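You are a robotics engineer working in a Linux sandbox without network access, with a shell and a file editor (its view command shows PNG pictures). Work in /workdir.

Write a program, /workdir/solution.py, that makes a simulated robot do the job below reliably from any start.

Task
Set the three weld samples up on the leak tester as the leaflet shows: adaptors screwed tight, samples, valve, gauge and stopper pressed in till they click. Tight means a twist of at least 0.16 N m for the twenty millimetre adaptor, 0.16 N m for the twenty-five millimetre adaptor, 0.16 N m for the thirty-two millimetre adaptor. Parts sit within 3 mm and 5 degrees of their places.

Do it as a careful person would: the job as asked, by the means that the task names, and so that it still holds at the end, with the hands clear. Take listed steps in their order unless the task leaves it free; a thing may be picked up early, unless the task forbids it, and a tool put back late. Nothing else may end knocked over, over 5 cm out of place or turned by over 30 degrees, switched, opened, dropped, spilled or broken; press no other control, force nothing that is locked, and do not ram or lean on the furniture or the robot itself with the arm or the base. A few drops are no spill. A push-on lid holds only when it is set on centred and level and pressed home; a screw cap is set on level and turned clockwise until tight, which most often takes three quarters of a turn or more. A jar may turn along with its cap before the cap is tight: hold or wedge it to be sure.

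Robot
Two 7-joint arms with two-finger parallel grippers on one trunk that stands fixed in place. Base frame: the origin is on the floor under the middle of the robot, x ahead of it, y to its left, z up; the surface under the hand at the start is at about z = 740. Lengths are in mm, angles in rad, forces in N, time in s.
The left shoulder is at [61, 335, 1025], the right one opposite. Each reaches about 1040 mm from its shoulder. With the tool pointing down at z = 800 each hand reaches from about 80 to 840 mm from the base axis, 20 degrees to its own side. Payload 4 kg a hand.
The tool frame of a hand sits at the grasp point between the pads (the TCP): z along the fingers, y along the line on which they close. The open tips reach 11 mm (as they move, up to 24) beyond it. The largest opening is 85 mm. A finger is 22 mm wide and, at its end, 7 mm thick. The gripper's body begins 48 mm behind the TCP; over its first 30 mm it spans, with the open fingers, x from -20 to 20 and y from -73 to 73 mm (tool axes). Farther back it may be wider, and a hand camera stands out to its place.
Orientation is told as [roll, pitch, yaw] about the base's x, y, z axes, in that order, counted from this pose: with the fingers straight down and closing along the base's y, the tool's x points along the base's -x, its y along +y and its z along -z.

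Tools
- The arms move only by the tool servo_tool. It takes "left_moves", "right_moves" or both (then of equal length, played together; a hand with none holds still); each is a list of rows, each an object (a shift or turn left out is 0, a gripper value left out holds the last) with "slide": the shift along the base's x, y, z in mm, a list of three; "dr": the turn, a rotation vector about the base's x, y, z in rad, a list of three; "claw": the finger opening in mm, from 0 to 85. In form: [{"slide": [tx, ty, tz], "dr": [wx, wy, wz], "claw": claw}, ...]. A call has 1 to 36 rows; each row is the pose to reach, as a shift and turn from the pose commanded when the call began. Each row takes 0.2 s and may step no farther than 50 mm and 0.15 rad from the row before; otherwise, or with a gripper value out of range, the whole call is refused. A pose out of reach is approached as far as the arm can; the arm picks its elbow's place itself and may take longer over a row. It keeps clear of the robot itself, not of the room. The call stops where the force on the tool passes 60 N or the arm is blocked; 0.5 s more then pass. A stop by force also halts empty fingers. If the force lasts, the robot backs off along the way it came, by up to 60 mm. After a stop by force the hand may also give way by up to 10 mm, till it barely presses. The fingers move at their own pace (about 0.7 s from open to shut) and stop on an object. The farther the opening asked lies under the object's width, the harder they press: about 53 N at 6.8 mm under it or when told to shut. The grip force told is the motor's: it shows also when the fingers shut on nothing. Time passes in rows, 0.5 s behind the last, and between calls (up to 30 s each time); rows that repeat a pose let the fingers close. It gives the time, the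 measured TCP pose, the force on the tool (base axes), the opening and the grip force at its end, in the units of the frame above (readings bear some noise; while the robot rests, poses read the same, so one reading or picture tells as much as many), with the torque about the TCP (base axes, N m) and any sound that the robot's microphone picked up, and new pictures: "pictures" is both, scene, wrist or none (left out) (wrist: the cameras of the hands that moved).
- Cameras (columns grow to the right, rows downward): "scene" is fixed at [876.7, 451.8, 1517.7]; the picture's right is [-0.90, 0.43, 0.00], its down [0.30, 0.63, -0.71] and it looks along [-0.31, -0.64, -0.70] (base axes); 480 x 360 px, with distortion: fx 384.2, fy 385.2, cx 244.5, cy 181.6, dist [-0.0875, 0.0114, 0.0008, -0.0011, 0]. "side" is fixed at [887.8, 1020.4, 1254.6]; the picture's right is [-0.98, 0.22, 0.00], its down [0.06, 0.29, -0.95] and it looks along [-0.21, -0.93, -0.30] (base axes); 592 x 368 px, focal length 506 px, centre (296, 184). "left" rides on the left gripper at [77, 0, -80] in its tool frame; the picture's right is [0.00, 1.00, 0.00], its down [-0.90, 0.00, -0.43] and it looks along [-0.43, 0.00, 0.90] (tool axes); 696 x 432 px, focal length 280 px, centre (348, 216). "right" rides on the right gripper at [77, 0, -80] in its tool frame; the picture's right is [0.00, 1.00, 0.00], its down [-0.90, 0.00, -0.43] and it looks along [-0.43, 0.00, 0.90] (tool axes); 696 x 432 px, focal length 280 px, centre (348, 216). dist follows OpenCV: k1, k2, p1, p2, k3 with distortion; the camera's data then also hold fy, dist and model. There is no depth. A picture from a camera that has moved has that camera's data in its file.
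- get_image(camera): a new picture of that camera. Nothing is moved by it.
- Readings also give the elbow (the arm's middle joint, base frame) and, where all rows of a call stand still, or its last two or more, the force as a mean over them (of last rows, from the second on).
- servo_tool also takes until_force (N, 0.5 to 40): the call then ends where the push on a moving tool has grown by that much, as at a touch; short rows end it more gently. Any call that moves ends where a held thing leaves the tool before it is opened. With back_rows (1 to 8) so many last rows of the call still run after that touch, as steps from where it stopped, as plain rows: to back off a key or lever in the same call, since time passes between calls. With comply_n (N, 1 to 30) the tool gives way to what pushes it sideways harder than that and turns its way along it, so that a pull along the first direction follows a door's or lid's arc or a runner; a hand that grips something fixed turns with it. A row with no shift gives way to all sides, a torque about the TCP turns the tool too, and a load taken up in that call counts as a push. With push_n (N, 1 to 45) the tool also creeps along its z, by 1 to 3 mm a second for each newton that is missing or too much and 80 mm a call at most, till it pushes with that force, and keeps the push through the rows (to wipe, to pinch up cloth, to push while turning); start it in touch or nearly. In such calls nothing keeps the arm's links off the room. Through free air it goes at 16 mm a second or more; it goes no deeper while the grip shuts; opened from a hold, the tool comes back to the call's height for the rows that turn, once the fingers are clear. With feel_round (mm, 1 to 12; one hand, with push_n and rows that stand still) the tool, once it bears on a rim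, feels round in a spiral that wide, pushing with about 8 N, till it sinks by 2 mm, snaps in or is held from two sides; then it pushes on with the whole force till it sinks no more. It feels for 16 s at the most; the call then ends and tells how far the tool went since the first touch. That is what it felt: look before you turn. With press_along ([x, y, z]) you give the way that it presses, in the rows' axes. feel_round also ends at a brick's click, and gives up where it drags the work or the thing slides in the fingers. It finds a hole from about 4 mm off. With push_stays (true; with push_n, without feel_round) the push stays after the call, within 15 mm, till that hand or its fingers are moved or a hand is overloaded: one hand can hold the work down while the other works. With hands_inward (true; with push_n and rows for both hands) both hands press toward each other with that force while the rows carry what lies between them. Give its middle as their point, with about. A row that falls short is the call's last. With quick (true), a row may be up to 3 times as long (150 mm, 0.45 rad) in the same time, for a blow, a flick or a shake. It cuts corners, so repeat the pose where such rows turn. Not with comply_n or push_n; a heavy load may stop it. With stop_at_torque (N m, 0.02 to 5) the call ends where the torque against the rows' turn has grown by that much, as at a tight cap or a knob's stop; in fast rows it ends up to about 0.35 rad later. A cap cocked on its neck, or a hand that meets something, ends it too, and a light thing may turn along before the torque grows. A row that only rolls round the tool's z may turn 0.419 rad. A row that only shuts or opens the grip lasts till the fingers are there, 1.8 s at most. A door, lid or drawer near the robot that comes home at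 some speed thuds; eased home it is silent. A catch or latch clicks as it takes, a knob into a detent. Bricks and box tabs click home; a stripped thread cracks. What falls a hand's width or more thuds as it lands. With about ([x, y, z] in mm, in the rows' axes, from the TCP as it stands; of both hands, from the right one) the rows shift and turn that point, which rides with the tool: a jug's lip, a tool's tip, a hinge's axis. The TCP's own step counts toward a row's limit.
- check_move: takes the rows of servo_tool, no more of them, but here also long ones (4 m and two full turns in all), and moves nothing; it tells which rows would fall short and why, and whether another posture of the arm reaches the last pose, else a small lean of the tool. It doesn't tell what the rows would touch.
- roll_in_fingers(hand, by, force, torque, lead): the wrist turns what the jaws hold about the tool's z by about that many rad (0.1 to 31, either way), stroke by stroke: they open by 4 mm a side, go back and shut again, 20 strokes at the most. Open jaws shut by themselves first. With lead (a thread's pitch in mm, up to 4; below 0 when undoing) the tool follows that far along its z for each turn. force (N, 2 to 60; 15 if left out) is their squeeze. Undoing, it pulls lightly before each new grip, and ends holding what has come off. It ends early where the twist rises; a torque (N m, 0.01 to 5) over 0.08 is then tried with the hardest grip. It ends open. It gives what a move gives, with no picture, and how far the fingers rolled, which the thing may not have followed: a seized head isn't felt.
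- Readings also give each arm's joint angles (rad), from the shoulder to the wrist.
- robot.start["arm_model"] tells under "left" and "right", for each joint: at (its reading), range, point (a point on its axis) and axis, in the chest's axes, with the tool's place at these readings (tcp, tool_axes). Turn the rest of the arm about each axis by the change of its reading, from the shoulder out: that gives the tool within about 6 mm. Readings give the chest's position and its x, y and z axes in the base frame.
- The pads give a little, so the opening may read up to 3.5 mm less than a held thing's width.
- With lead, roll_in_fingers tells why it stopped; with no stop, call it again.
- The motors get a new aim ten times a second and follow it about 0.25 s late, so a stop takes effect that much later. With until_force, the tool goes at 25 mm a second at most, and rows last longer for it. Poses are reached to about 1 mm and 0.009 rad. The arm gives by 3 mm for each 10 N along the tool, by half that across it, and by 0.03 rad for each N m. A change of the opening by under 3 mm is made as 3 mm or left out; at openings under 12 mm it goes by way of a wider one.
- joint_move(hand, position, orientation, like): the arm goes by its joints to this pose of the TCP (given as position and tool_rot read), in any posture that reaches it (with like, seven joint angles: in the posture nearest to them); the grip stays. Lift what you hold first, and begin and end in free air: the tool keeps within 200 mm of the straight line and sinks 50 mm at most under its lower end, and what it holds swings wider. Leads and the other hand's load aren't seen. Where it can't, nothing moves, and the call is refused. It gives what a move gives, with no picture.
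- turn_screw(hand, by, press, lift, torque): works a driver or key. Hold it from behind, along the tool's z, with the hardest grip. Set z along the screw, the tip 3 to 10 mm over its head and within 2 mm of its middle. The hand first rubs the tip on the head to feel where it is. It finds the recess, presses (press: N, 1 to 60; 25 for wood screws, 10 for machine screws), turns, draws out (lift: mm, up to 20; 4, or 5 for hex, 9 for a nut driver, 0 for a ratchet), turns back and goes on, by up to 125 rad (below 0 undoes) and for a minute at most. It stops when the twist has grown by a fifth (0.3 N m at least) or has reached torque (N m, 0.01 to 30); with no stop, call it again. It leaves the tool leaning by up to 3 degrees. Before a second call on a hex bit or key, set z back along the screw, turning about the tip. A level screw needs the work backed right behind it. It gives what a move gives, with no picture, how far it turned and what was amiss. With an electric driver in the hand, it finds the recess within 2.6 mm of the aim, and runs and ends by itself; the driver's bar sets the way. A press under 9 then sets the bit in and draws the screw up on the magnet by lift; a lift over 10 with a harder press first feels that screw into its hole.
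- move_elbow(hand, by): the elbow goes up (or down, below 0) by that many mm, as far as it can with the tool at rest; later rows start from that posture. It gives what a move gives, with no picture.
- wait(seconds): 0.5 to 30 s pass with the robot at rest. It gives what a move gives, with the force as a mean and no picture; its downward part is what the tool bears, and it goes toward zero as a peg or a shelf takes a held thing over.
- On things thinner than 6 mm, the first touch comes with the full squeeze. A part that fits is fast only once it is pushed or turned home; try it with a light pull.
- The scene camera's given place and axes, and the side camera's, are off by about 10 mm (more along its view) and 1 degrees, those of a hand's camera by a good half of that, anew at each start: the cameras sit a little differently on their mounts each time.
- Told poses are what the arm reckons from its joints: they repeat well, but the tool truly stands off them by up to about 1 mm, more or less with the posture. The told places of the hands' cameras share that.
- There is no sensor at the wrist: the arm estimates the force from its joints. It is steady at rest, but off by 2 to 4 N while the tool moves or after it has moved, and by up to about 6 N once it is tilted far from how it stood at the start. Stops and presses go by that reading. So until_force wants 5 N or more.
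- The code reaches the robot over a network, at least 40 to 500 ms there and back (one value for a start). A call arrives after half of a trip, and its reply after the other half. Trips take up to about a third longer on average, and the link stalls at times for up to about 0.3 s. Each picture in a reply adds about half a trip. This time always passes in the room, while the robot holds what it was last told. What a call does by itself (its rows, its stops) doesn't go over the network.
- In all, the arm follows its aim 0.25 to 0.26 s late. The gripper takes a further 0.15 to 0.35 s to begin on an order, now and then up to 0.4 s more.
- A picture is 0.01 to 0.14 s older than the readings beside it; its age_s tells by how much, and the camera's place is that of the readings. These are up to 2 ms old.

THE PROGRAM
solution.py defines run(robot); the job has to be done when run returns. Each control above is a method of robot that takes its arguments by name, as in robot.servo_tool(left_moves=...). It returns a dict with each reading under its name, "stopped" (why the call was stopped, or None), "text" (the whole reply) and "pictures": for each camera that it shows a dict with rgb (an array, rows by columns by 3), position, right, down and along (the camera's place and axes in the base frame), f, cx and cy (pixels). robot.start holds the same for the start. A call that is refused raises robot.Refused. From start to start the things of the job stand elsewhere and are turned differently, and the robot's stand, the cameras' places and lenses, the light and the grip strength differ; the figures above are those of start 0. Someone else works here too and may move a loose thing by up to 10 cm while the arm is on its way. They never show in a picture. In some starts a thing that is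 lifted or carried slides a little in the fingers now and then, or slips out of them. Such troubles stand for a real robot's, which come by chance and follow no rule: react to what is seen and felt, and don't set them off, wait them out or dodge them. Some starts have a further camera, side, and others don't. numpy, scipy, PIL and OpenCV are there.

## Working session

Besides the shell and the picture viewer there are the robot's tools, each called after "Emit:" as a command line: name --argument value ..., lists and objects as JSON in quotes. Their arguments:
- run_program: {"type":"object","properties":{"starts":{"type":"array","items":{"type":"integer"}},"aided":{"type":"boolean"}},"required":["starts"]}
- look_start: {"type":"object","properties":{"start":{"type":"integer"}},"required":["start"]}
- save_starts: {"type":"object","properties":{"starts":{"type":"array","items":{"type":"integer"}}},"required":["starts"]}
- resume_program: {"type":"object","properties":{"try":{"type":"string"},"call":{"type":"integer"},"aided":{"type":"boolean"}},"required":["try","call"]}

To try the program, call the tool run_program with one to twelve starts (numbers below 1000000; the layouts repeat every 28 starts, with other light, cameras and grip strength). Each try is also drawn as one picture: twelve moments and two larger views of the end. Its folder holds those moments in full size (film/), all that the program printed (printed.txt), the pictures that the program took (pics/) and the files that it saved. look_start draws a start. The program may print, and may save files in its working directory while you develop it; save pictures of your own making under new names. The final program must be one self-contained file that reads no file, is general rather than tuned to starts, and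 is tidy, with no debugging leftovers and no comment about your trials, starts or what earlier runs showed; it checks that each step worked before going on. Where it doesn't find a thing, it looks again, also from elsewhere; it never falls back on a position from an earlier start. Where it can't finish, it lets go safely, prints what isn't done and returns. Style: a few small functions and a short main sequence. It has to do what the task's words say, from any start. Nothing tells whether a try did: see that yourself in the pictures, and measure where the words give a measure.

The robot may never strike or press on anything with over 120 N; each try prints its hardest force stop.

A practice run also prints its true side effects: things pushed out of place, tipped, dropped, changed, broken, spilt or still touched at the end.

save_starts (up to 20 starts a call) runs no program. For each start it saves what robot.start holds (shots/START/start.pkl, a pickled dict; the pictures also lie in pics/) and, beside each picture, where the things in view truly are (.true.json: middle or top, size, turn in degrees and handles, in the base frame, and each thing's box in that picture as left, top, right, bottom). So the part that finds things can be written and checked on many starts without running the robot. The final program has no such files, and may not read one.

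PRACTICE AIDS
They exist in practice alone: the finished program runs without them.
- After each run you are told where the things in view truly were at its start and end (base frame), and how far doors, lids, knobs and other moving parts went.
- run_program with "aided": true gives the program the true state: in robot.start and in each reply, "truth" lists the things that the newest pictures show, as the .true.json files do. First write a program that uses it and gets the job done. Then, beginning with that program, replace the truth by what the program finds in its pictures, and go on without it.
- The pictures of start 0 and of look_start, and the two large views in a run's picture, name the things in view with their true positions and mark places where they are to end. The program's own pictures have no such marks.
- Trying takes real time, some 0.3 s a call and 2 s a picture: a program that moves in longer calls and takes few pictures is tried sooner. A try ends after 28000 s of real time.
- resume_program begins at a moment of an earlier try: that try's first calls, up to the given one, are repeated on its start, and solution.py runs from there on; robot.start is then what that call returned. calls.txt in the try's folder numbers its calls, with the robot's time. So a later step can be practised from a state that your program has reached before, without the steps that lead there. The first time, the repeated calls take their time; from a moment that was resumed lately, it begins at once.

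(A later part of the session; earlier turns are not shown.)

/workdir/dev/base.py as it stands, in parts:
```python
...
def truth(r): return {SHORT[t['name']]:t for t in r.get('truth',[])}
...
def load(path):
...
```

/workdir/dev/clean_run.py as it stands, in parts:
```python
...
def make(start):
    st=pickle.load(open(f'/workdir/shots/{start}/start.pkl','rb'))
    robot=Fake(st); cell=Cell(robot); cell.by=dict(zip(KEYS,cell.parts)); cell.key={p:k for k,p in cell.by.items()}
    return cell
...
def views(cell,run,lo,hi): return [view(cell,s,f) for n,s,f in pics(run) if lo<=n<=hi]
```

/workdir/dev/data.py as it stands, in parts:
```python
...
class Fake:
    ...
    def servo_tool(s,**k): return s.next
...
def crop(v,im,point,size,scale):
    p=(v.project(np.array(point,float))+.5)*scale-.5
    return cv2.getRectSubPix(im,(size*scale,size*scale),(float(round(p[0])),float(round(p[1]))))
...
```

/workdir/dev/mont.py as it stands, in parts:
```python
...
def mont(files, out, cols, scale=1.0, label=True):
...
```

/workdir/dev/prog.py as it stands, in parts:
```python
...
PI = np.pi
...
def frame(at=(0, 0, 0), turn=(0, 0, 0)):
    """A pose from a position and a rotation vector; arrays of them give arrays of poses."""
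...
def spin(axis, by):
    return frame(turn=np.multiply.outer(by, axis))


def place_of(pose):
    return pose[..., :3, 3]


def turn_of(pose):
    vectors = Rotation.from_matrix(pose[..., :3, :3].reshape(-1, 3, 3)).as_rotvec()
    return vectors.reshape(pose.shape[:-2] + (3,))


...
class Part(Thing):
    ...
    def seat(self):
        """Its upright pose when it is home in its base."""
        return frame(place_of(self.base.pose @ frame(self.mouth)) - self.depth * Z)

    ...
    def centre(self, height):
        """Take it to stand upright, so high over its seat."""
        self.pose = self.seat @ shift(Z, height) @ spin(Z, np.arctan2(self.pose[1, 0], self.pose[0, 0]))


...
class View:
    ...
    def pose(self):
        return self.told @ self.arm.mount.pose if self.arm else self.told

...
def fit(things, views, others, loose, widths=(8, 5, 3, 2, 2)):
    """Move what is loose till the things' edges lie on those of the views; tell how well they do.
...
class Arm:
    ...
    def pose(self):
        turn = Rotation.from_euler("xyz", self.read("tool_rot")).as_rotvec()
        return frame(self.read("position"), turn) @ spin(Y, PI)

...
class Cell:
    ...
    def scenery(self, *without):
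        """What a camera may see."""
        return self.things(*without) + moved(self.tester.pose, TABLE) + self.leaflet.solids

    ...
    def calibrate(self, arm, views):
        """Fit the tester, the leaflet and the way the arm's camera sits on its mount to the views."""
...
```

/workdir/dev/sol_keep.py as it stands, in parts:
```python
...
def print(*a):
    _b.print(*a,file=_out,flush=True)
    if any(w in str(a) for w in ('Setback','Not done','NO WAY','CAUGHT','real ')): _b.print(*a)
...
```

Emit:
run_program --starts '[4000,4001,4002,4003,4004,4005,4006,4007,4008,4009,4010,4011]'

```text
start 4000: the program ran to its end; ended at 1484 s after 547 calls; force stops 0; side effects: none; picture: runs/041_start4000/film.png
truly, at the start (base frame, mm): twenty millimetre adaptor middle [315.0, 328.0, 756.0], turned -60.0 degrees; twenty millimetre weld sample middle [411.0, 274.0, 754.0], turned -174.0 degrees; bleed valve middle [518.0, 443.0, 755.0], turned -99.0 degrees; twenty-five millimetre adaptor middle [619.0, 706.0, 756.0], turned 73.0 degrees; twenty-five millimetre weld sample middle [477.0, 708.0, 756.0], turned 103.0 degrees; pressure gauge middle [578.0, 97.0, 755.0], turned -147.0 degrees; thirty-two millimetre adaptor middle [359.0, 413.0, 756.0], turned -7.0 degrees; thirty-two millimetre weld sample middle [440.0, 567.0, 759.0], turned 99.0 degrees; blanking stopper middle [409.0, 58.0, 760.0], turned 172.0 degrees; leaflet middle [699.0, 401.0, 873.0], turned -90.0 degrees
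truly, at the end (base frame, mm): twenty millimetre adaptor middle [470.0, 465.0, 790.0], turned -68.0 degrees; twenty millimetre weld sample middle [470.0, 465.0, 830.0], turned 153.0 degrees; bleed valve middle [470.0, 465.0, 889.0], turned 176.0 degrees; twenty-five millimetre adaptor middle [470.0, 375.0, 790.0], turned 45.0 degrees; twenty-five millimetre weld sample middle [470.0, 375.0, 836.0], turned -71.0 degrees; pressure gauge middle [470.0, 375.0, 913.0], turned -90.0 degrees; thirty-two millimetre adaptor middle [470.0, 285.0, 790.0], turned -130.0 degrees; thirty-two millimetre weld sample middle [470.0, 285.0, 833.0], turned -133.0 degrees; blanking stopper middle [470.0, 285.0, 887.0], turned 98.0 degrees; leaflet middle [699.0, 401.0, 873.0], turned -90.0 degrees
Setback at 69 s: the 25 mm adaptor isn't where it was
Setback at 611 s: the left hand fell short: stopped in row 15 (left hand): the held thing left the tool; the commanded pose is now the measured one
Setback at 934 s: the 32 mm sample doesn't click
Setback at 1271 s: the left hand fell short: stopped in row 5 (left hand): the held thing left the tool; the commanded pose is now the measured one

start 4001: the program ran to its end; ended at 1100 s after 398 calls; force stops 0; side effects: none; picture: runs/041_start4001/film.png
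truly, at the start (base frame, mm): twenty millimetre adaptor middle [537.0, -215.0, 756.0], turned 86.0 degrees; twenty millimetre weld sample middle [622.0, 245.0, 753.0], turned 135.0 degrees; bleed valve middle [398.0, -123.0, 755.0], turned 58.0 degrees; twenty-five millimetre adaptor middle [536.0, 158.0, 756.0], turned 123.0 degrees; twenty-five millimetre weld sample middle [712.0, 330.0, 756.0], turned 101.0 degrees; pressure gauge middle [486.0, 100.0, 755.0], turned -130.0 degrees; thirty-two millimetre adaptor middle [795.0, 100.0, 756.0], turned -167.0 degrees; thirty-two millimetre weld sample middle [784.0, 215.0, 759.0], turned 22.0 degrees; blanking stopper middle [677.0, -17.0, 760.0], turned 156.0 degrees
truly, at the end (base frame, mm): twenty millimetre adaptor middle [732.0, 138.0, 790.0], turned 167.0 degrees; twenty millimetre weld sample middle [732.0, 138.0, 830.0], turned 94.0 degrees; bleed valve middle [731.0, 136.0, 891.0], turned 105.0 degrees; twenty-five millimetre adaptor middle [668.0, 74.0, 790.0], turned 100.0 degrees; twenty-five millimetre weld sample middle [668.0, 74.0, 836.0], turned 89.0 degrees; pressure gauge middle [668.0, 74.0, 913.0], turned -136.0 degrees; thirty-two millimetre adaptor middle [605.0, 10.0, 790.0], turned 146.0 degrees; thirty-two millimetre weld sample middle [605.0, 10.0, 833.0], turned 164.0 degrees; blanking stopper middle [605.0, 10.0, 887.0], turned 129.0 degrees; leaflet middle [852.0, -59.0, 873.0], turned -133.0 degrees
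Setback at 171 s: the left hand fell short: stopped in row 5 (left hand): the held thing left the tool; the commanded pose is now the measured one

start 4002: the program ran to its end; ended at 1504 s after 480 calls; force stops 0; side effects: none; picture: runs/041_start4002/film.png
truly, at the start (base frame, mm): twenty millimetre adaptor middle [558.0, 66.0, 756.0], turned -49.0 degrees; twenty millimetre weld sample middle [671.0, 221.0, 754.0], turned 170.0 degrees; bleed valve middle [468.0, -58.0, 755.0], turned 57.0 degrees; twenty-five millimetre adaptor middle [410.0, 12.0, 756.0], turned 173.0 degrees; twenty-five millimetre weld sample middle [557.0, 162.0, 756.0], turned 97.0 degrees; pressure gauge middle [461.0, -235.0, 755.0], turned 21.0 degrees; thirty-two millimetre adaptor middle [461.0, 72.0, 756.0], turned -144.0 degrees; thirty-two millimetre weld sample middle [894.0, 227.0, 759.0], turned -12.0 degrees; blanking stopper middle [337.0, -118.0, 760.0], turned 145.0 degrees; leaflet middle [782.0, -83.0, 873.0], turned -137.0 degrees
truly, at the end (base frame, mm): twenty millimetre adaptor middle [697.0, 102.0, 790.0], turned -3.0 degrees; twenty millimetre weld sample middle [697.0, 102.0, 830.0], turned 105.0 degrees; bleed valve middle [696.0, 102.0, 889.0], turned 24.0 degrees; twenty-five millimetre adaptor middle [633.0, 39.0, 790.0], turned -69.0 degrees; twenty-five millimetre weld sample middle [633.0, 39.0, 836.0], turned 80.0 degrees; pressure gauge middle [633.0, 39.0, 913.0], turned -135.0 degrees; thirty-two millimetre adaptor middle [569.0, -25.0, 790.0], turned -84.0 degrees; thirty-two millimetre weld sample middle [569.0, -25.0, 833.0], turned -56.0 degrees; blanking stopper middle [569.0, -25.0, 887.0], turned -79.0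 degrees; leaflet middle [782.0, -83.0, 873.0], turned -137.0 degrees
Setback at 1165 s: the left hand fell short: stopped in row 8 (left hand): the held thing left the tool; the commanded pose is now the measured one

start 4003: the program ran to its end; ended at 1190 s after 442 calls; force stops 0; side effects: none; picture: runs/041_start4003/film.png
truly, at the start (base frame, mm): twenty millimetre adaptor middle [332.0, 260.0, 756.0], turned 78.0 degrees; twenty millimetre weld sample middle [637.0, 666.0, 754.0], turned 9.0 degrees; bleed valve middle [321.0, 427.0, 755.0], turned 69.0 degrees; twenty-five millimetre adaptor middle [520.0, 410.0, 756.0], turned -43.0 degrees; twenty-five millimetre weld sample middle [330.0, 743.0, 755.0], turned 161.0 degrees; pressure gauge middle [634.0, 98.0, 755.0], turned -146.0 degrees; thirty-two millimetre adaptor middle [545.0, 498.0, 756.0], turned -6.0 degrees; thirty-two millimetre weld sample middle [361.0, 526.0, 760.0], turned 44.0 degrees; blanking stopper middle [542.0, 305.0, 760.0], turned -11.0 degrees; leaflet middle [692.0, 375.0, 873.0], turned -90.0 degrees
truly, at the end (base frame, mm): twenty millimetre adaptor middle [470.0, 465.0, 790.0], turned 69.0 degrees; twenty millimetre weld sample middle [470.0, 465.0, 830.0], turned 118.0 degrees; bleed valve middle [470.0, 465.0, 889.0], turned 149.0 degrees; twenty-five millimetre adaptor middle [470.0, 375.0, 790.0], turned 75.0 degrees; twenty-five millimetre weld sample middle [470.0, 375.0, 836.0], turned -93.0 degrees; pressure gauge middle [470.0, 375.0, 913.0], turned -90.0 degrees; thirty-two millimetre adaptor middle [470.0, 285.0, 790.0], turned 115.0 degrees; thirty-two millimetre weld sample middle [470.0, 285.0, 833.0], turned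 100.0 degrees; blanking stopper middle [470.0, 285.0, 887.0], turned -119.0 degrees; leaflet middle [692.0, 375.0, 873.0], turned -90.0 degrees
Setback at 688 s: the left hand fell short: stopped in row 5 (left hand): the held thing left the tool; the commanded pose is now the measured one

start 4004: the program ran to its end; ended at 1145 s after 400 calls; force stops 0; side effects: none; picture: runs/041_start4004/film.png
truly, at the start (base frame, mm): twenty millimetre adaptor middle [499.0, -189.0, 756.0], turned 4.0 degrees; twenty millimetre weld sample middle [825.0, -77.0, 753.0], turned 29.0 degrees; bleed valve middle [578.0, -139.0, 755.0], turned 14.0 degrees; twenty-five millimetre adaptor middle [419.0, -172.0, 756.0], turned -26.0 degrees; twenty-five millimetre weld sample middle [644.0, 93.0, 756.0], turned 147.0 degrees; pressure gauge middle [632.0, -293.0, 755.0], turned -4.0 degrees; thirty-two millimetre adaptor middle [958.0, -117.0, 756.0], turned 11.0 degrees; thirty-two millimetre weld sample middle [582.0, -9.0, 760.0], turned 63.0 degrees; blanking stopper middle [359.0, -357.0, 760.0], turned -55.0 degrees; leaflet middle [784.0, -343.0, 873.0], turned -135.0 degrees
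truly, at the end (base frame, mm): twenty millimetre adaptor middle [696.0, -110.0, 790.0], turned -29.0 degrees; twenty millimetre weld sample middle [696.0, -110.0, 830.0], turned 161.0 degrees; bleed valve middle [697.0, -110.0, 889.0], turned 42.0 degrees; twenty-five millimetre adaptor middle [633.0, -173.0, 790.0], turned 5.0 degrees; twenty-five millimetre weld sample middle [633.0, -173.0, 836.0], turned 78.0 degrees; pressure gauge middle [633.0, -173.0, 913.0], turned -135.0 degrees; thirty-two millimetre adaptor middle [569.0, -237.0, 790.0], turned 35.0 degrees; thirty-two millimetre weld sample middle [569.0, -237.0, 833.0], turned -61.0 degrees; blanking stopper middle [569.0, -237.0, 887.0], turned -136.0 degrees; leaflet middle [784.0, -343.0, 873.0], turned -135.0 degrees

start 4005: the program ran to its end; ended at 1114 s after 424 calls; force stops 0; side effects: none; picture: runs/041_start4005/film.png
truly, at the start (base frame, mm): twenty millimetre adaptor middle [313.0, -239.0, 756.0], turned -178.0 degrees; twenty millimetre weld sample middle [656.0, 114.0, 754.0], turned 1.0 degrees; bleed valve middle [756.0, -115.0, 755.0], turned -162.0 degrees; twenty-five millimetre adaptor middle [492.0, 6.0, 756.0], turned -47.0 degrees; twenty-five millimetre weld sample middle [781.0, 235.0, 756.0], turned 35.0 degrees; pressure gauge middle [523.0, -252.0, 755.0], turned -162.0 degrees; thirty-two millimetre adaptor middle [452.0, -121.0, 756.0], turned -35.0 degrees; thirty-two millimetre weld sample middle [604.0, 11.0, 759.0], turned 68.0 degrees; blanking stopper middle [422.0, -55.0, 760.0], turned -49.0 degrees; leaflet middle [776.0, -270.0, 873.0], turned -136.0 degrees
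truly, at the end (base frame, mm): twenty millimetre adaptor middle [696.0, -39.0, 790.0], turned 59.0 degrees; twenty millimetre weld sample middle [696.0, -39.0, 830.0], turned 130.0 degrees; bleed valve middle [696.0, -39.0, 889.0], turned 11.0 degrees; twenty-five millimetre adaptor middle [633.0, -103.0, 790.0], turned -132.0 degrees; twenty-five millimetre weld sample middle [633.0, -103.0, 836.0], turned 116.0 degrees; pressure gauge middle [633.0, -103.0, 913.0], turned -135.0 degrees; thirty-two millimetre adaptor middle [569.0, -166.0, 790.0], turned 96.0 degrees; thirty-two millimetre weld sample middle [569.0, -166.0, 833.0], turned -104.0 degrees; blanking stopper middle [569.0, -166.0, 887.0], turned 47.0 degrees; leaflet middle [776.0, -270.0, 873.0], turned -136.0 degrees
Setback at 178 s: the 32 mm adaptor isn't where it was

start 4006: the program ran to its end; ended at 1253 s after 412 calls; force stops 0; side effects: none; picture: runs/041_start4006/film.png
truly, at the start (base frame, mm): twenty millimetre adaptor middle [433.0, -136.0, 756.0], turned 112.0 degrees; twenty millimetre weld sample middle [554.0, 297.0, 754.0], turned 53.0 degrees; bleed valve middle [684.0, 3.0, 755.0], turned 167.0 degrees; twenty-five millimetre adaptor middle [456.0, 264.0, 756.0], turned -46.0 degrees; twenty-five millimetre weld sample middle [733.0, 270.0, 756.0], turned 47.0 degrees; pressure gauge middle [554.0, -108.0, 755.0], turned -30.0 degrees; thirty-two millimetre adaptor middle [685.0, 138.0, 756.0], turned -143.0 degrees; thirty-two millimetre weld sample middle [427.0, -32.0, 760.0], turned -74.0 degrees; blanking stopper middle [633.0, -171.0, 765.0], turned 64.0 degrees
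truly, at the end (base frame, mm): twenty millimetre adaptor middle [620.0, 65.0, 790.0], turned 94.0 degrees; twenty millimetre weld sample middle [620.0, 65.0, 830.0], turned 106.0 degrees; bleed valve middle [620.0, 65.0, 889.0], turned 94.0 degrees; twenty-five millimetre adaptor middle [620.0, -25.0, 790.0], turned -147.0 degrees; twenty-five millimetre weld sample middle [620.0, -25.0, 836.0], turned 86.0 degrees; pressure gauge middle [620.0, -25.0, 913.0], turned -90.0 degrees; thirty-two millimetre adaptor middle [620.0, -115.0, 790.0], turned 109.0 degrees; thirty-two millimetre weld sample middle [620.0, -115.0, 833.0], turned 180.0 degrees; blanking stopper middle [620.0, -115.0, 887.0], turned 89.0 degrees; leaflet middle [845.0, -24.0, 873.0], turned -89.0 degrees

start 4007: the program ran to its end; ended at 1339 s after 463 calls; force stops 0; side effects: none; picture: runs/041_start4007/film.png
truly, at the start (base frame, mm): twenty millimetre adaptor middle [668.0, 173.0, 756.0], turned 55.0 degrees; twenty millimetre weld sample middle [826.0, 73.0, 753.0], turned 121.0 degrees; bleed valve middle [477.0, -249.0, 755.0], turned -175.0 degrees; twenty-five millimetre adaptor middle [804.0, 104.0, 756.0], turned 153.0 degrees; twenty-five millimetre weld sample middle [533.0, 158.0, 756.0], turned 165.0 degrees; pressure gauge middle [744.0, 28.0, 755.0], turned -55.0 degrees; thirty-two millimetre adaptor middle [627.0, 222.0, 756.0], turned -51.0 degrees; thirty-two millimetre weld sample middle [575.0, 58.0, 760.0], turned 172.0 degrees; blanking stopper middle [472.0, 74.0, 760.0], turned -2.0 degrees; leaflet middle [811.0, -101.0, 873.0], turned -134.0 degrees
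truly, at the end (base frame, mm): twenty millimetre adaptor middle [697.0, 102.0, 790.0], turned 41.0 degrees; twenty millimetre weld sample middle [697.0, 102.0, 830.0], turned 116.0 degrees; bleed valve middle [697.0, 102.0, 889.0], turned 149.0 degrees; twenty-five millimetre adaptor middle [633.0, 39.0, 790.0], turned 104.0 degrees; twenty-five millimetre weld sample middle [633.0, 39.0, 836.0], turned -147.0 degrees; pressure gauge middle [633.0, 39.0, 913.0], turned -135.0 degrees; thirty-two millimetre adaptor middle [569.0, -25.0, 790.0], turned 14.0 degrees; thirty-two millimetre weld sample middle [569.0, -25.0, 833.0], turned -101.0 degrees; blanking stopper middle [569.0, -25.0, 887.0], turned 97.0 degrees; leaflet middle [811.0, -101.0, 873.0], turned -134.0 degrees
Setback at 306 s: the 20 mm adaptor isn't where it was
Setback at 377 s: the left hand fell short: stopped in row 6 (left hand): the held thing left the tool; the commanded pose is now the measured one

start 4008: the program ran to its end; ended at 1263 s after 440 calls; force stops 0; side effects: none; picture: runs/041_start4008/film.png
truly, at the start (base frame, mm): twenty millimetre adaptor middle [515.0, -76.0, 756.0], turned 105.0 degrees; twenty millimetre weld sample middle [580.0, 280.0, 753.0], turned 97.0 degrees; bleed valve middle [542.0, -220.0, 755.0], turned 95.0 degrees; twenty-five millimetre adaptor middle [696.0, -70.0, 756.0], turned 19.0 degrees; twenty-five millimetre weld sample middle [671.0, 59.0, 756.0], turned -97.0 degrees; pressure gauge middle [611.0, -207.0, 755.0], turned -122.0 degrees; thirty-two millimetre adaptor middle [476.0, 282.0, 756.0], turned 157.0 degrees; thirty-two millimetre weld sample middle [547.0, 47.0, 760.0], turned 56.0 degrees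; blanking stopper middle [451.0, -244.0, 760.0], turned -158.0 degrees; leaflet middle [837.0, -11.0, 873.0], turned -89.0 degrees
truly, at the end (base frame, mm): twenty millimetre adaptor middle [620.0, 65.0, 790.0], turned 41.0 degrees; twenty millimetre weld sample middle [620.0, 65.0, 830.0], turned 95.0 degrees; bleed valve middle [620.0, 65.0, 889.0], turned -176.0 degrees; twenty-five millimetre adaptor middle [620.0, -25.0, 790.0], turned 92.0 degrees; twenty-five millimetre weld sample middle [620.0, -25.0, 836.0], turned 152.0 degrees; pressure gauge middle [620.0, -25.0, 913.0], turned -90.0 degrees; thirty-two millimetre adaptor middle [620.0, -115.0, 790.0], turned 162.0 degrees; thirty-two millimetre weld sample middle [620.0, -115.0, 833.0], turned -167.0 degrees; blanking stopper middle [620.0, -115.0, 887.0], turned -124.0 degrees; leaflet middle [837.0, -11.0, 873.0], turned -89.0 degrees

start 4009: the program ran to its end; ended at 1553 s after 559 calls; force stops 0; side effects: none; picture: runs/041_start4009/film.png
truly, at the start (base frame, mm): twenty millimetre adaptor middle [603.0, 233.0, 756.0], turned -75.0 degrees; twenty millimetre weld sample middle [535.0, 152.0, 754.0], turned -17.0 degrees; bleed valve middle [344.0, -100.0, 755.0], turned 150.0 degrees; twenty-five millimetre adaptor middle [411.0, 27.0, 756.0], turned -109.0 degrees; twenty-five millimetre weld sample middle [477.0, 86.0, 756.0], turned -12.0 degrees; pressure gauge middle [551.0, 39.0, 755.0], turned 144.0 degrees; thirty-two millimetre adaptor middle [493.0, -70.0, 756.0], turned -139.0 degrees; thirty-two millimetre weld sample middle [948.0, 120.0, 759.0], turned 24.0 degrees; blanking stopper middle [510.0, -246.0, 760.0], turned 56.0 degrees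; leaflet middle [752.0, -111.0, 873.0], turned -129.0 degrees
truly, at the end (base frame, mm): twenty millimetre adaptor middle [697.0, 102.0, 790.0], turned 0.0 degrees; twenty millimetre weld sample middle [697.0, 102.0, 830.0], turned 91.0 degrees; bleed valve middle [696.0, 102.0, 889.0], turned 81.0 degrees; twenty-five millimetre adaptor middle [633.0, 39.0, 790.0], turned 98.0 degrees; twenty-five millimetre weld sample middle [633.0, 39.0, 836.0], turned 78.0 degrees; pressure gauge middle [633.0, 39.0, 913.0], turned -135.0 degrees; thirty-two millimetre adaptor middle [569.0, -25.0, 790.0], turned -15.0 degrees; thirty-two millimetre weld sample middle [569.0, -25.0, 833.0], turned -120.0 degrees; blanking stopper middle [569.0, -25.0, 887.0], turned 34.0 degrees; leaflet middle [752.0, -111.0, 873.0], turned -129.0 degrees
Setback at 164 s: the 32 mm adaptor isn't where it was
Setback at 242 s: the left hand fell short: stopped in row 5 (left hand): the held thing left the tool; the commanded pose is now the measured one

start 4010: the program ran to its end; ended at 1983 s after 681 calls; force stops 0; side effects: none; picture: runs/041_start4010/film.png
truly, at the start (base frame, mm): twenty millimetre adaptor middle [386.0, 94.0, 756.0], turned -20.0 degrees; twenty millimetre weld sample middle [585.0, 43.0, 754.0], turned 82.0 degrees; bleed valve middle [343.0, -45.0, 755.0], turned 41.0 degrees; twenty-five millimetre adaptor middle [471.0, 26.0, 756.0], turned 96.0 degrees; twenty-five millimetre weld sample middle [576.0, 176.0, 756.0], turned 74.0 degrees; pressure gauge middle [429.0, -94.0, 755.0], turned -25.0 degrees; thirty-two millimetre adaptor middle [368.0, -181.0, 756.0], turned -94.0 degrees; thirty-two millimetre weld sample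 middle [611.0, 290.0, 760.0], turned -4.0 degrees; blanking stopper middle [597.0, -65.0, 760.0], turned 154.0 degrees; leaflet middle [740.0, -7.0, 873.0], turned -89.0 degrees
truly, at the end (base frame, mm): twenty millimetre adaptor middle [520.0, 65.0, 790.0], turned 91.0 degrees; twenty millimetre weld sample middle [520.0, 65.0, 830.0], turned -93.0 degrees; bleed valve middle [520.0, 65.0, 889.0], turned 85.0 degrees; twenty-five millimetre adaptor middle [520.0, -25.0, 790.0], turned 171.0 degrees; twenty-five millimetre weld sample middle [520.0, -25.0, 836.0], turned 115.0 degrees; pressure gauge middle [520.0, -25.0, 913.0], turned -90.0 degrees; thirty-two millimetre adaptor middle [520.0, -115.0, 790.0], turned -1.0 degrees; thirty-two millimetre weld sample middle [520.0, -115.0, 833.0], turned -120.0 degrees; blanking stopper middle [520.0, -115.0, 887.0], turned 131.0 degrees; leaflet middle [745.0, -7.0, 873.0], turned -90.0 degrees
Setback at 491 s: the 25 mm sample doesn't go in
Setback at 610 s: the right hand fell short: stopped in row 15 (right hand): the held thing left the tool; the commanded pose is now the measured one
Setback at 1758 s: the left hand fell short: stopped in row 7 (left hand): the held thing left the tool; the commanded pose is now the measured one

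start 4011: the program ran to its end; ended at 1175 s after 403 calls; force stops 0; side effects: none; picture: runs/041_start4011/film.png
truly, at the start (base frame, mm): twenty millimetre adaptor middle [425.0, -231.0, 756.0], turned 73.0 degrees; twenty millimetre weld sample middle [970.0, 79.0, 754.0], turned 52.0 degrees; bleed valve middle [575.0, -167.0, 755.0], turned 174.0 degrees; twenty-five millimetre adaptor middle [637.0, 152.0, 756.0], turned -156.0 degrees; twenty-five millimetre weld sample middle [569.0, 22.0, 756.0], turned -149.0 degrees; pressure gauge middle [539.0, 115.0, 755.0], turned 12.0 degrees; thirty-two millimetre adaptor middle [507.0, -5.0, 756.0], turned -4.0 degrees; thirty-two millimetre weld sample middle [691.0, 263.0, 759.0], turned 102.0 degrees; blanking stopper middle [417.0, -17.0, 760.0], turned -140.0 degrees; leaflet middle [795.0, -169.0, 873.0], turned -132.0 degrees
truly, at the end (base frame, mm): twenty millimetre adaptor middle [732.0, 67.0, 790.0], turned 177.0 degrees; twenty millimetre weld sample middle [732.0, 67.0, 830.0], turned 114.0 degrees; bleed valve middle [732.0, 67.0, 889.0], turned 149.0 degrees; twenty-five millimetre adaptor middle [668.0, 3.0, 790.0], turned -134.0 degrees; twenty-five millimetre weld sample middle [668.0, 3.0, 836.0], turned 122.0 degrees; pressure gauge middle [668.0, 3.0, 913.0], turned -135.0 degrees; thirty-two millimetre adaptor middle [605.0, -60.0, 790.0], turned -166.0 degrees; thirty-two millimetre weld sample middle [605.0, -60.0, 833.0], turned -166.0 degrees; blanking stopper middle [605.0, -60.0, 887.0], turned 5.0 degrees; leaflet middle [795.0, -169.0, 873.0], turned -132.0 degrees
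```

```bash
cd /workdir; cmp solution.py dev/clean_3.py && echo same; ls runs/041_start4001; tail -48 runs/041_start4001/calls.txt | cut -c1-260
```

```text
same
calls.txt
film
film.png
pics
printed.txt
solution.py
351 994.1 s servo_tool
352 997.7 s servo_tool
353 998.5 s servo_tool
354 1001.4 s servo_tool
355 1002.2 s servo_tool
356 1005.1 s servo_tool
357 1007.8 s servo_tool
358 1008.5 s servo_tool
359 1012.7 s servo_tool
360 1013.4 s servo_tool
361 1017.1 s servo_tool
362 1017.9 s servo_tool
363 1020.2 s move_elbow
364 1022.6 s servo_tool
365 1023.4 s servo_tool
366 1027.1 s servo_tool
367 1030.7 s servo_tool
368 1034.0 s servo_tool
369 1034.8 s servo_tool
370 1044.5 s servo_tool
371 1045.3 s servo_tool
372 1046.2 s servo_tool
373 1048.2 s servo_tool
374 1049.5 s servo_tool
375 1053.8 s servo_tool
376 1055.3 s servo_tool
377 1057.3 s servo_tool
378 1059.3 s servo_tool
379 1061.3 s servo_tool
380 1062.4 s servo_tool
381 1064.4 s servo_tool
382 1067.4 s servo_tool
383 1071.8 s servo_tool
384 1072.6 s servo_tool
385 1075.3 s servo_tool
386 1076.0 s servo_tool
387 1079.6 s servo_tool
388 1080.3 s servo_tool
389 1083.2 s servo_tool
390 1084.0 s servo_tool
391 1086.9 s servo_tool
392 1087.7 s servo_tool
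393 1090.6 s servo_tool
394 1091.3 s servo_tool
395 1094.4 s servo_tool
396 1095.2 s servo_tool
397 1098.9 s servo_tool
398 1099.7 s servo_tool
```

View /workdir/runs/041_start4001/film.png

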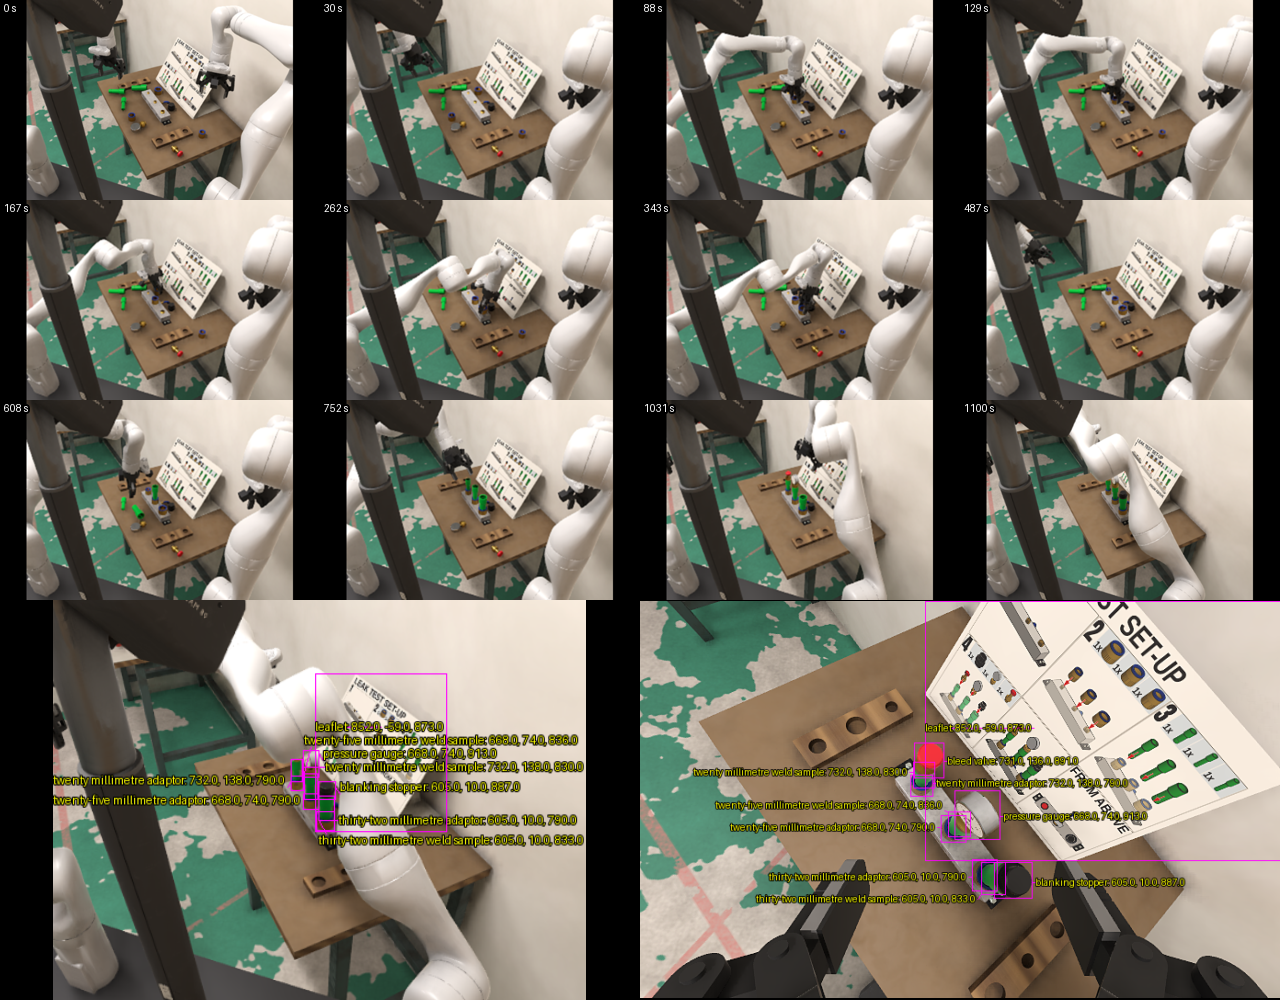

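```bash
cd /workdir/dev; cat clean_run.py; cat t63.py; ls ../runs/041_start4001/pics | tail -30 | tr '\n' ' '; sed -n 268,352p ../runs/041_start4001/calls.txt | awk '{printf "%s:%s%s ",$1,$2,($4=="servo_tool"?"":"*")}'; cat mont.py
```

```text
"""rebuild cell + views from the pictures of a clean run"""
from data import *
import json
from PIL import Image
def pics(run):
    out=[]
    for f in glob.glob(f'/workdir/runs/{run}/pics/*.json'):
        n,side=os.path.basename(f)[:-5].split('_')
        if int(n): out.append((int(n),side,f))
    return sorted(out)
def make(start):
    st=pickle.load(open(f'/workdir/shots/{start}/start.pkl','rb'))
    robot=Fake(st); cell=Cell(robot); cell.by=dict(zip(KEYS,cell.parts)); cell.key={p:k for k,p in cell.by.items()}
    return cell
def view(cell,side,f,gap=85):
    c=json.load(open(f)); c['rgb']=np.array(Image.open(f[:-4]+'png').convert('RGB'))
    arm=cell.arms[side=='right']; v=View(c); tool=v.told@inv(CAMERA)
    r=dict(cell.link.reading,stopped=None,pictures={side:c}); r[side+'_position']=place_of(tool); r[side+'_finger_gap']=gap
    r[side+'_tool_rot']=Rotation.from_matrix((tool@spin(Y,PI))[:3,:3]).as_euler('xyz')
    cell.link.robot.next=r
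    return cell.photo(arm)
def views(cell,run,lo,hi): return [view(cell,s,f) for n,s,f in pics(run) if lo<=n<=hi]
from clean_run import *
import bed as B
P.print=lambda *a:None
run='035_start3019'; cell=make(3019); arm=cell.arms[0]; cell.arm=arm; cell.parked=cell.arms[1]
cell.views=views(cell,run,1,26); cell.calibrate(arm,cell.views); cell.find(cell.parts)
a=cell.by['a32']; p=cell.by['a25']; p.centre(0); p.done=True
nums=[n for n,s,f in pics(run)]
close=[112,143,173,199,227,254,282,309,331,357,382,411,438,468,494,520,546]; lo=73
for hi in close:
    cell.views=views(cell,run,lo,hi-1); lo=hi+1
    if hi==143: p=cell.by['a20']; p.centre(0); p.done=True; continue
    cell.calibrate(arm,cell.views)
    if hi==112: cell.find([cell.by['a20']])
    cell.find([a]); T=inv(cell.tester.pose)
    print(hi,len(cell.views),'mid',carry(T,a.middle[None])[0].round(),'axis',(T@a.pose)[:3,2],[(round(q,2),(T@r)[:3,2].round(1).tolist()) for q,r in P.search.results[:4]])
    v=views(cell,run,hi,hi)[0]; tool=T@v.told@inv(CAMERA); print('    tool',tool[:3,3].round(),'z',tool[:3,2],'y',tool[:3,1])
402_right.json 402_right.png 405_right.json 405_right.png 407_right.json 407_right.png 409_right.json 409_right.png 412_right.json 412_right.png 417_right.json 417_right.png 419_right.json 419_right.png 432_right.json 432_right.png 434_right.json 434_right.png 436_right.json 436_right.png 438_right.json 438_right.png 441_right.json 441_right.png 443_right.json 443_right.png 445_right.json 445_right.png 447_right.json 447_right.png 268:797.1 269:797.9 270:801.2 271:801.9 272:816.1 273:816.8 274:817.8 275:819.7 276:821.4 277:826.8 278:830.9 279:832.7 280:833.6 281:834.8 282:836.8 283:840.0 284:842.8 285:846.7 286:847.7 287:849.6 288:851.3 289:854.1 290:856.9 291:858.8 292:860.8 293:862.8 294:863.9 295:865.9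 296:869.0 297:872.7 298:873.6 299:875.6 300:877.5 301:879.5 302:881.5 303:882.2 304:886.0 305:890.6 306:891.4 307:892.3 308:894.3 309:896.2 310:902.0 311:905.4 312:907.1 313:908.2 314:910.2 315:912.1 316:914.1 317:915.4 318:917.4 319:920.2 320:922.8 321:927.2 322:928.1 323:930.1 324:930.9 325:932.8 326:934.8 327:936.8 328:938.8 329:940.7 330:943.2 331:944.0 332:944.7 333:946.1 334:946.9 335:948.9 336:950.8 337:952.8 338:960.6 339:962.5 340:964.5 341:966.5 342:968.5 343:970.4 344:971.5 345:973.5 346:976.5 347:981.7 348:985.7 349:986.5 350:990.4 351:994.1 352:997.7 import cv2, numpy as np, sys
def mont(files, out, cols, scale=1.0, label=True):
    ims=[]
    for f in files:
        im=cv2.imread(f) if isinstance(f,str) else f.copy()
        if im is None: continue
        if scale!=1: im=cv2.resize(im,None,fx=scale,fy=scale,interpolation=cv2.INTER_CUBIC if scale>1 else cv2.INTER_AREA)
        if label and isinstance(f,str): cv2.putText(im,f[-32:],(3,14),0,0.45,(0,255,255),1)
        ims.append(im)
    h=max(i.shape[0] for i in ims); w=max(i.shape[1] for i in ims)
    rows=(len(ims)+cols-1)//cols
    M=np.zeros((rows*h,cols*w,3),np.uint8)
    for k,i in enumerate(ims):
        M[k//cols*h:k//cols*h+i.shape[0],k%cols*w:k%cols*w+i.shape[1]]=i
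    cv2.imwrite(out,M)
if __name__=='__main__':
    mont(sys.argv[4:],sys.argv[1],int(sys.argv[2]),float(sys.argv[3]))
```

```bash
cd /workdir/dev; cat > t67.py <<'E'
"""valve/gauge/stopper/sample end states in aided logs: offset from base, z, tilt; and state at the click"""
from data import *
import glob
rows=[]
for d in sorted(glob.glob('/workdir/runs/0[2-4]*')):
    if not os.path.exists(d+'/log.pkl'): continue
    try: L=load(d+'/log.pkl')
    except Exception: continue
    if 'truth' not in L[0][2]: continue
    last={}
    for n,kw,r in L: last.update(truth(r))
    if 'val' in last and 's20' in last:
        v,s=last['val'],last['s20']; o=np.array(v['centre'])-s['centre']
        if abs(o[2]-59)<8 and norm(o[:2])<8: rows.append((round(norm(o[:2]),1),o[2],v.get('tilt'),d[14:]))
import collections
print(collections.Counter(r[:3] for r in rows))
print([r for r in rows if r[0]>1.3 or r[1]>60 or r[2]>2])
E
python3 t67.py
```

```text
Counter({(np.float64(0.0), np.float64(59.0), 0): 39, (np.float64(1.0), np.float64(59.0), 0): 7, (np.float64(1.0), np.float64(60.0), 2): 5, (np.float64(1.0), np.float64(60.0), 1): 5, (np.float64(0.0), np.float64(60.0), 1): 3, (np.float64(0.0), np.float64(60.0), 0): 2, (np.float64(0.0), np.float64(59.0), 1): 2, (np.float64(6.7), np.float64(66.0), 13): 1, (np.float64(1.0), np.float64(60.0), 4): 1, (np.float64(1.0), np.float64(59.0), 1): 1})
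[(np.float64(6.7), np.float64(66.0), 13, '022_start1'), (np.float64(1.0), np.float64(60.0), 4, '022_start11')]
```

```bash
cd /workdir/dev; cat > t68.py <<'E'
"""valve: state before descend, after release, at click"""
from data import *
import glob,re
key,base,dz=sys.argv[1],sys.argv[2],float(sys.argv[3])
for d in sorted(glob.glob('/workdir/runs/02[5-9]*')+glob.glob('/workdir/runs/0[34]*')):
    if not os.path.exists(d+'/log.pkl'): continue
    try: L=load(d+'/log.pkl')
    except Exception: continue
    if 'truth' not in L[0][2]: continue
    last={}; out=[]; prev=None; tiltseen=0
    for n,kw,r in L:
        last.update(truth(r))
        if key not in last or base not in last: continue
        o=np.array(last[key]['centre'])-last[base]['centre']-[0,0,dz]
        h='left' if 'left_moves' in kw else 'right'
        if norm(o[:2])<12 and -3<o[2]<32 and last[base]['centre'][2]>785:
            near=norm(np.array(r[h+'_position'])-last[key]['centre'])<70
            if not near: continue
            tag='F' if 'feel_round' in kw else 'W' if 'push_n' in kw and len(kw[h+'_moves'])>20 else 'p%d'%kw['push_n'] if 'push_n' in kw else 'd' if 'until_force' in kw else 'o' if 'claw' in kw.get(h+'_moves',[{}])[0] and len(kw[h+'_moves'])==1 else 'm'
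            st=(round(norm(o[:2])),int(o[2]),last[key]['tilt'])
            if not out: out.append('h%2.0f g%2.0f'%(np.degrees(np.arccos(np.cos(r[h+'_tool_rot'][0])*np.cos(r[h+'_tool_rot'][1]))),r[h+'_finger_gap']))
            if st!=prev or r.get('heard') or tag in 'oW': out.append('%s:%d/%d/%d'%(tag,*st)+('!' if r.get('heard') else ''))
            prev=st; tiltseen=max(tiltseen,st[2] if st[1]<9 else 0)
    if out and tiltseen>=int(sys.argv[4]): print(d[14:17],d[23:],' '.join(out)[:230])
E
python3 t68.py val s20 59 3
```

```text
025 31 h75 g30 m:2/27/1 d:1/8/1 p9:1/6/1 p16:0/5/1 p2:1/5/1 o:0/5/1 p10:1/5/2 p17:1/4/3 p24:0/1/2!
025 37 h60 g29 m:2/26/0 d:1/10/2 d:1/7/2 p9:1/5/2 p2:1/5/3 o:1/5/3 d:1/5/2 d:0/5/1 p24:0/1/1!
025 41 h75 g30 m:1/27/1 d:0/9/1 p16:0/6/0 p2:0/6/1 o:0/6/1 d:1/6/1 p10:1/6/2 p17:1/6/3 p24:1/5/2 p31:1/4/2 p38:0/0/0!
025 46 h75 g30 m:2/29/1 d:0/8/1 p9:0/6/1 p16:1/5/1 o:0/5/1 d:1/5/1 p10:1/5/3 p17:1/0/1!
026 29 h75 g30 m:2/30/1 d:1/9/1 d:0/9/1 p9:0/6/1 p16:1/5/3 p2:1/4/3 o:1/5/3 p10:1/4/3 p17:2/4/4 p24:0/0/1!
026 33 h60 g29 m:0/26/0 d:1/9/0 d:0/9/1 p9:0/8/0 p16:0/5/0 p2:0/5/1 o:0/5/1 d:0/5/0 p17:2/5/3 p24:0/0/0!
026 40 h90 g30 m:3/29/2 d:0/8/1 p9:1/8/0 p16:1/5/0 p2:1/5/1 o:0/5/1 d:1/5/1 p17:1/4/3 p24:0/0/1!
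030 52 h60 g30 m:1/26/1 d:1/10/1 d:1/9/2 p16:1/6/2 p2:1/6/3 o:1/6/3 d:1/6/2 p10:0/5/1 p17:1/5/1 p24:1/5/2 p31:1/1/2!
030 53 h75 g30 m:0/28/1 d:0/9/1 p16:0/6/1 o:1/6/1 p10:1/6/2 p17:1/5/3 p31:1/4/3 p38:1/0/0! m:0/0/0
030 54 h60 g29 m:1/27/3 d:1/11/3 d:1/8/1 p9:0/6/0 p16:1/5/3 o:1/5/2 p10:1/5/3 p17:2/4/3 p24:1/1/2!
030 60 h60 g30 m:1/27/1 d:0/6/0 d:0/6/1 p9:0/6/0 p16:1/4/3 p2:1/4/2 o:1/4/3 p10:1/4/2 p24:0/0/1!
033 2018 h60 g29 m:1/27/1 d:0/9/1 p9:0/8/1 p16:1/5/1 p2:1/5/2 o:1/5/2 p17:1/5/3 p24:1/4/3 p31:0/0/0!
033 2024 h90 g30 m:1/26/2 d:1/10/1 d:1/9/1 p9:0/9/0 p16:1/6/1 p2:0/6/0 o:1/6/0 d:0/6/0 p10:0/6/1 p17:1/5/3 p24:2/5/3 p31:1/4/1 p38:0/0/0! m:1/0/0
033 2026 h75 g30 m:2/28/3 d:1/10/3 d:0/11/1 F:2/5/5 p16:1/5/3 o:1/5/3 d:2/5/3 p10:2/5/4 p17:3/5/5 p24:2/4/5 p31:0/0/1!
033 2028 h90 g30 m:0/29/1 d:0/8/1 p9:0/6/1 p16:0/5/0 p2:0/5/1 o:0/5/1 p10:1/5/2 p17:1/4/3 p24:0/0/0!
033 2039 h75 g30 m:1/27/1 d:0/7/1 d:0/7/0 p9:0/6/1 p16:0/5/0 p2:0/5/1 o:0/5/1 p10:1/5/3 p17:2/4/3 p24:0/1/1!
040 3003 h90 g30 m:3/30/2 d:2/12/2 d:3/12/2 m:2/28/1 d:1/8/1 d:0/8/1 p9:0/7/1 p16:1/5/1 o:0/5/1 d:1/5/1 p17:2/4/3 p24:1/1/2!
040 3014 h75 g30 m:1/25/0 d:0/9/0 p16:1/6/2 p2:1/5/2 o:1/5/2 p17:1/4/4 p24:1/4/3 p31:1/1/1!
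040 3015 h60 g30 m:1/26/2 d:0/6/1 d:0/7/0 p9:0/6/0 p16:1/5/2 p2:1/5/3 o:1/5/3 p17:2/4/3 p24:1/1/2!
040 3025 h75 g29 m:0/26/1 d:0/8/0 p9:1/6/0 p16:1/5/1 p2:0/5/0 o:0/5/0 d:1/5/0 p10:0/5/0 p17:0/5/1 p24:2/4/3 p31:0/0/0!
040 3026 h60 g30 m:2/24/1 d:1/9/1 F:4/6/7 p16:2/5/3 o:2/5/3 p10:2/5/2 p17:2/5/3 p31:2/1/3!
```

```bash
cd /workdir/dev; ls ../shots | tr '\n' ' ' | cut -c1-400; cat > t69.py <<'E'
from clean_run import *
P.print=lambda *a:None
run='041_start4001'; cell=make(25); arm=cell.arms[1]; cell.arm=arm; cell.parked=cell.arms[0]
cell.tester.pose=frame([668,74,740],-PI/4*Z)
for st in cell.steps:
    for p in st: p.pose=p.seat@spin(Z,turn_of(cell.tester.pose)[2]+PI); p.done=True
ims=[]
for lo,hi in ((430,450),(395,418)):
    cell.views=views(cell,run,lo,hi); cell.calibrate(arm,cell.views); cell.calibrate(arm,cell.views)
    for st in cell.steps:
        for p in st: p.centre(0)
    v=cell.by['val']; home=v.pose
    q=fit([v],cell.views,cell.scenery(v),[(v,home,[2,2,2,.15,.15,0])],(6,4,3,2,2))
    print(len(cell.views),q,place_of(v.pose)-place_of(home),v.middle,np.degrees(np.arccos(v.pose[2,2])),v.pose[:3,2])
    for w in cell.views: ims.append(crop(w,cv2.resize(w.rgb[...,::-1].copy(),None,fx=3,fy=3,interpolation=cv2.INTER_CUBIC),v.middle-[0,0,20],90,3))
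mont(ims[:8],'m.png',4)
E
python3 t69.py
```

```text
0 1 10 1007 1015 11 12 13 14 15 16 17 18 19 2 20 21 22 23 24 25 26 27 3 3019 4 5 6 7 8 9 
8 0.5464315189306295 [ 0.43  0.29 -0.76] [729.74 136.77 889.1 ] 5.286607826736384 [-0.05 -0.07  1.  ]
8 0.573864388269498 [ 0.55  0.55 -0.87] [730.07 136.93 889.01] 4.941101731673498 [-0.05 -0.07  1.  ]
```

```bash
cd /workdir; cat > solution.py <<'E'
def run(robot):
    r = robot.servo_tool(right_moves=[{}], pictures="both")
    for t in r["truth"]:
        if "valve" in str(t) or "twenty millimetre weld" in str(t):
            print(t)
E
echo ok
```

```text
ok
```

Emit:
resume_program --try "041_start4001" --call 398 --aided true

```text
start 4001: the program ran to its end; ended at 1101 s after 1 calls; force stops 0; side effects: none; picture: runs/042_start4001/film.png
truly, at the start (base frame, mm): twenty millimetre adaptor middle [537.0, -215.0, 756.0], turned 86.0 degrees; twenty millimetre weld sample middle [622.0, 245.0, 753.0], turned 135.0 degrees; bleed valve middle [398.0, -123.0, 755.0], turned 58.0 degrees; twenty-five millimetre adaptor middle [536.0, 158.0, 756.0], turned 123.0 degrees; twenty-five millimetre weld sample middle [712.0, 330.0, 756.0], turned 101.0 degrees; pressure gauge middle [486.0, 100.0, 755.0], turned -130.0 degrees; thirty-two millimetre adaptor middle [795.0, 100.0, 756.0], turned -167.0 degrees; thirty-two millimetre weld sample middle [784.0, 215.0, 759.0], turned 22.0 degrees; blanking stopper middle [677.0, -17.0, 760.0], turned 156.0 degrees
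truly, at the end (base frame, mm): twenty millimetre adaptor middle [732.0, 138.0, 790.0], turned 167.0 degrees; twenty millimetre weld sample middle [732.0, 138.0, 830.0], turned 94.0 degrees; bleed valve middle [731.0, 136.0, 891.0], turned 105.0 degrees; twenty-five millimetre adaptor middle [668.0, 74.0, 790.0], turned 100.0 degrees; twenty-five millimetre weld sample middle [668.0, 74.0, 836.0], turned 89.0 degrees; pressure gauge middle [668.0, 74.0, 913.0], turned -136.0 degrees; thirty-two millimetre adaptor middle [605.0, 10.0, 790.0], turned 146.0 degrees; thirty-two millimetre weld sample middle [605.0, 10.0, 833.0], turned 164.0 degrees; blanking stopper middle [605.0, 10.0, 887.0], turned 129.0 degrees; leaflet middle [852.0, -59.0, 873.0], turned -133.0 degrees
{'name': 'twenty millimetre weld sample', 'centre': [732.0, 138.0, 830.0], 'size': [29.0, 29.0, 84.0], 'yaw': 94.0, 'tilt': 0, 'foot_top_z': [788.0, 872.0]}
{'name': 'bleed valve', 'centre': [731.0, 136.0, 891.0], 'size': [30.0, 30.0, 58.0], 'yaw': 105.0, 'tilt': 5, 'foot_top_z': [860.0, 921.0]}
```

```bash
cd /workdir; cp dev/clean_3.py solution.py
```

```text
(no output)
```

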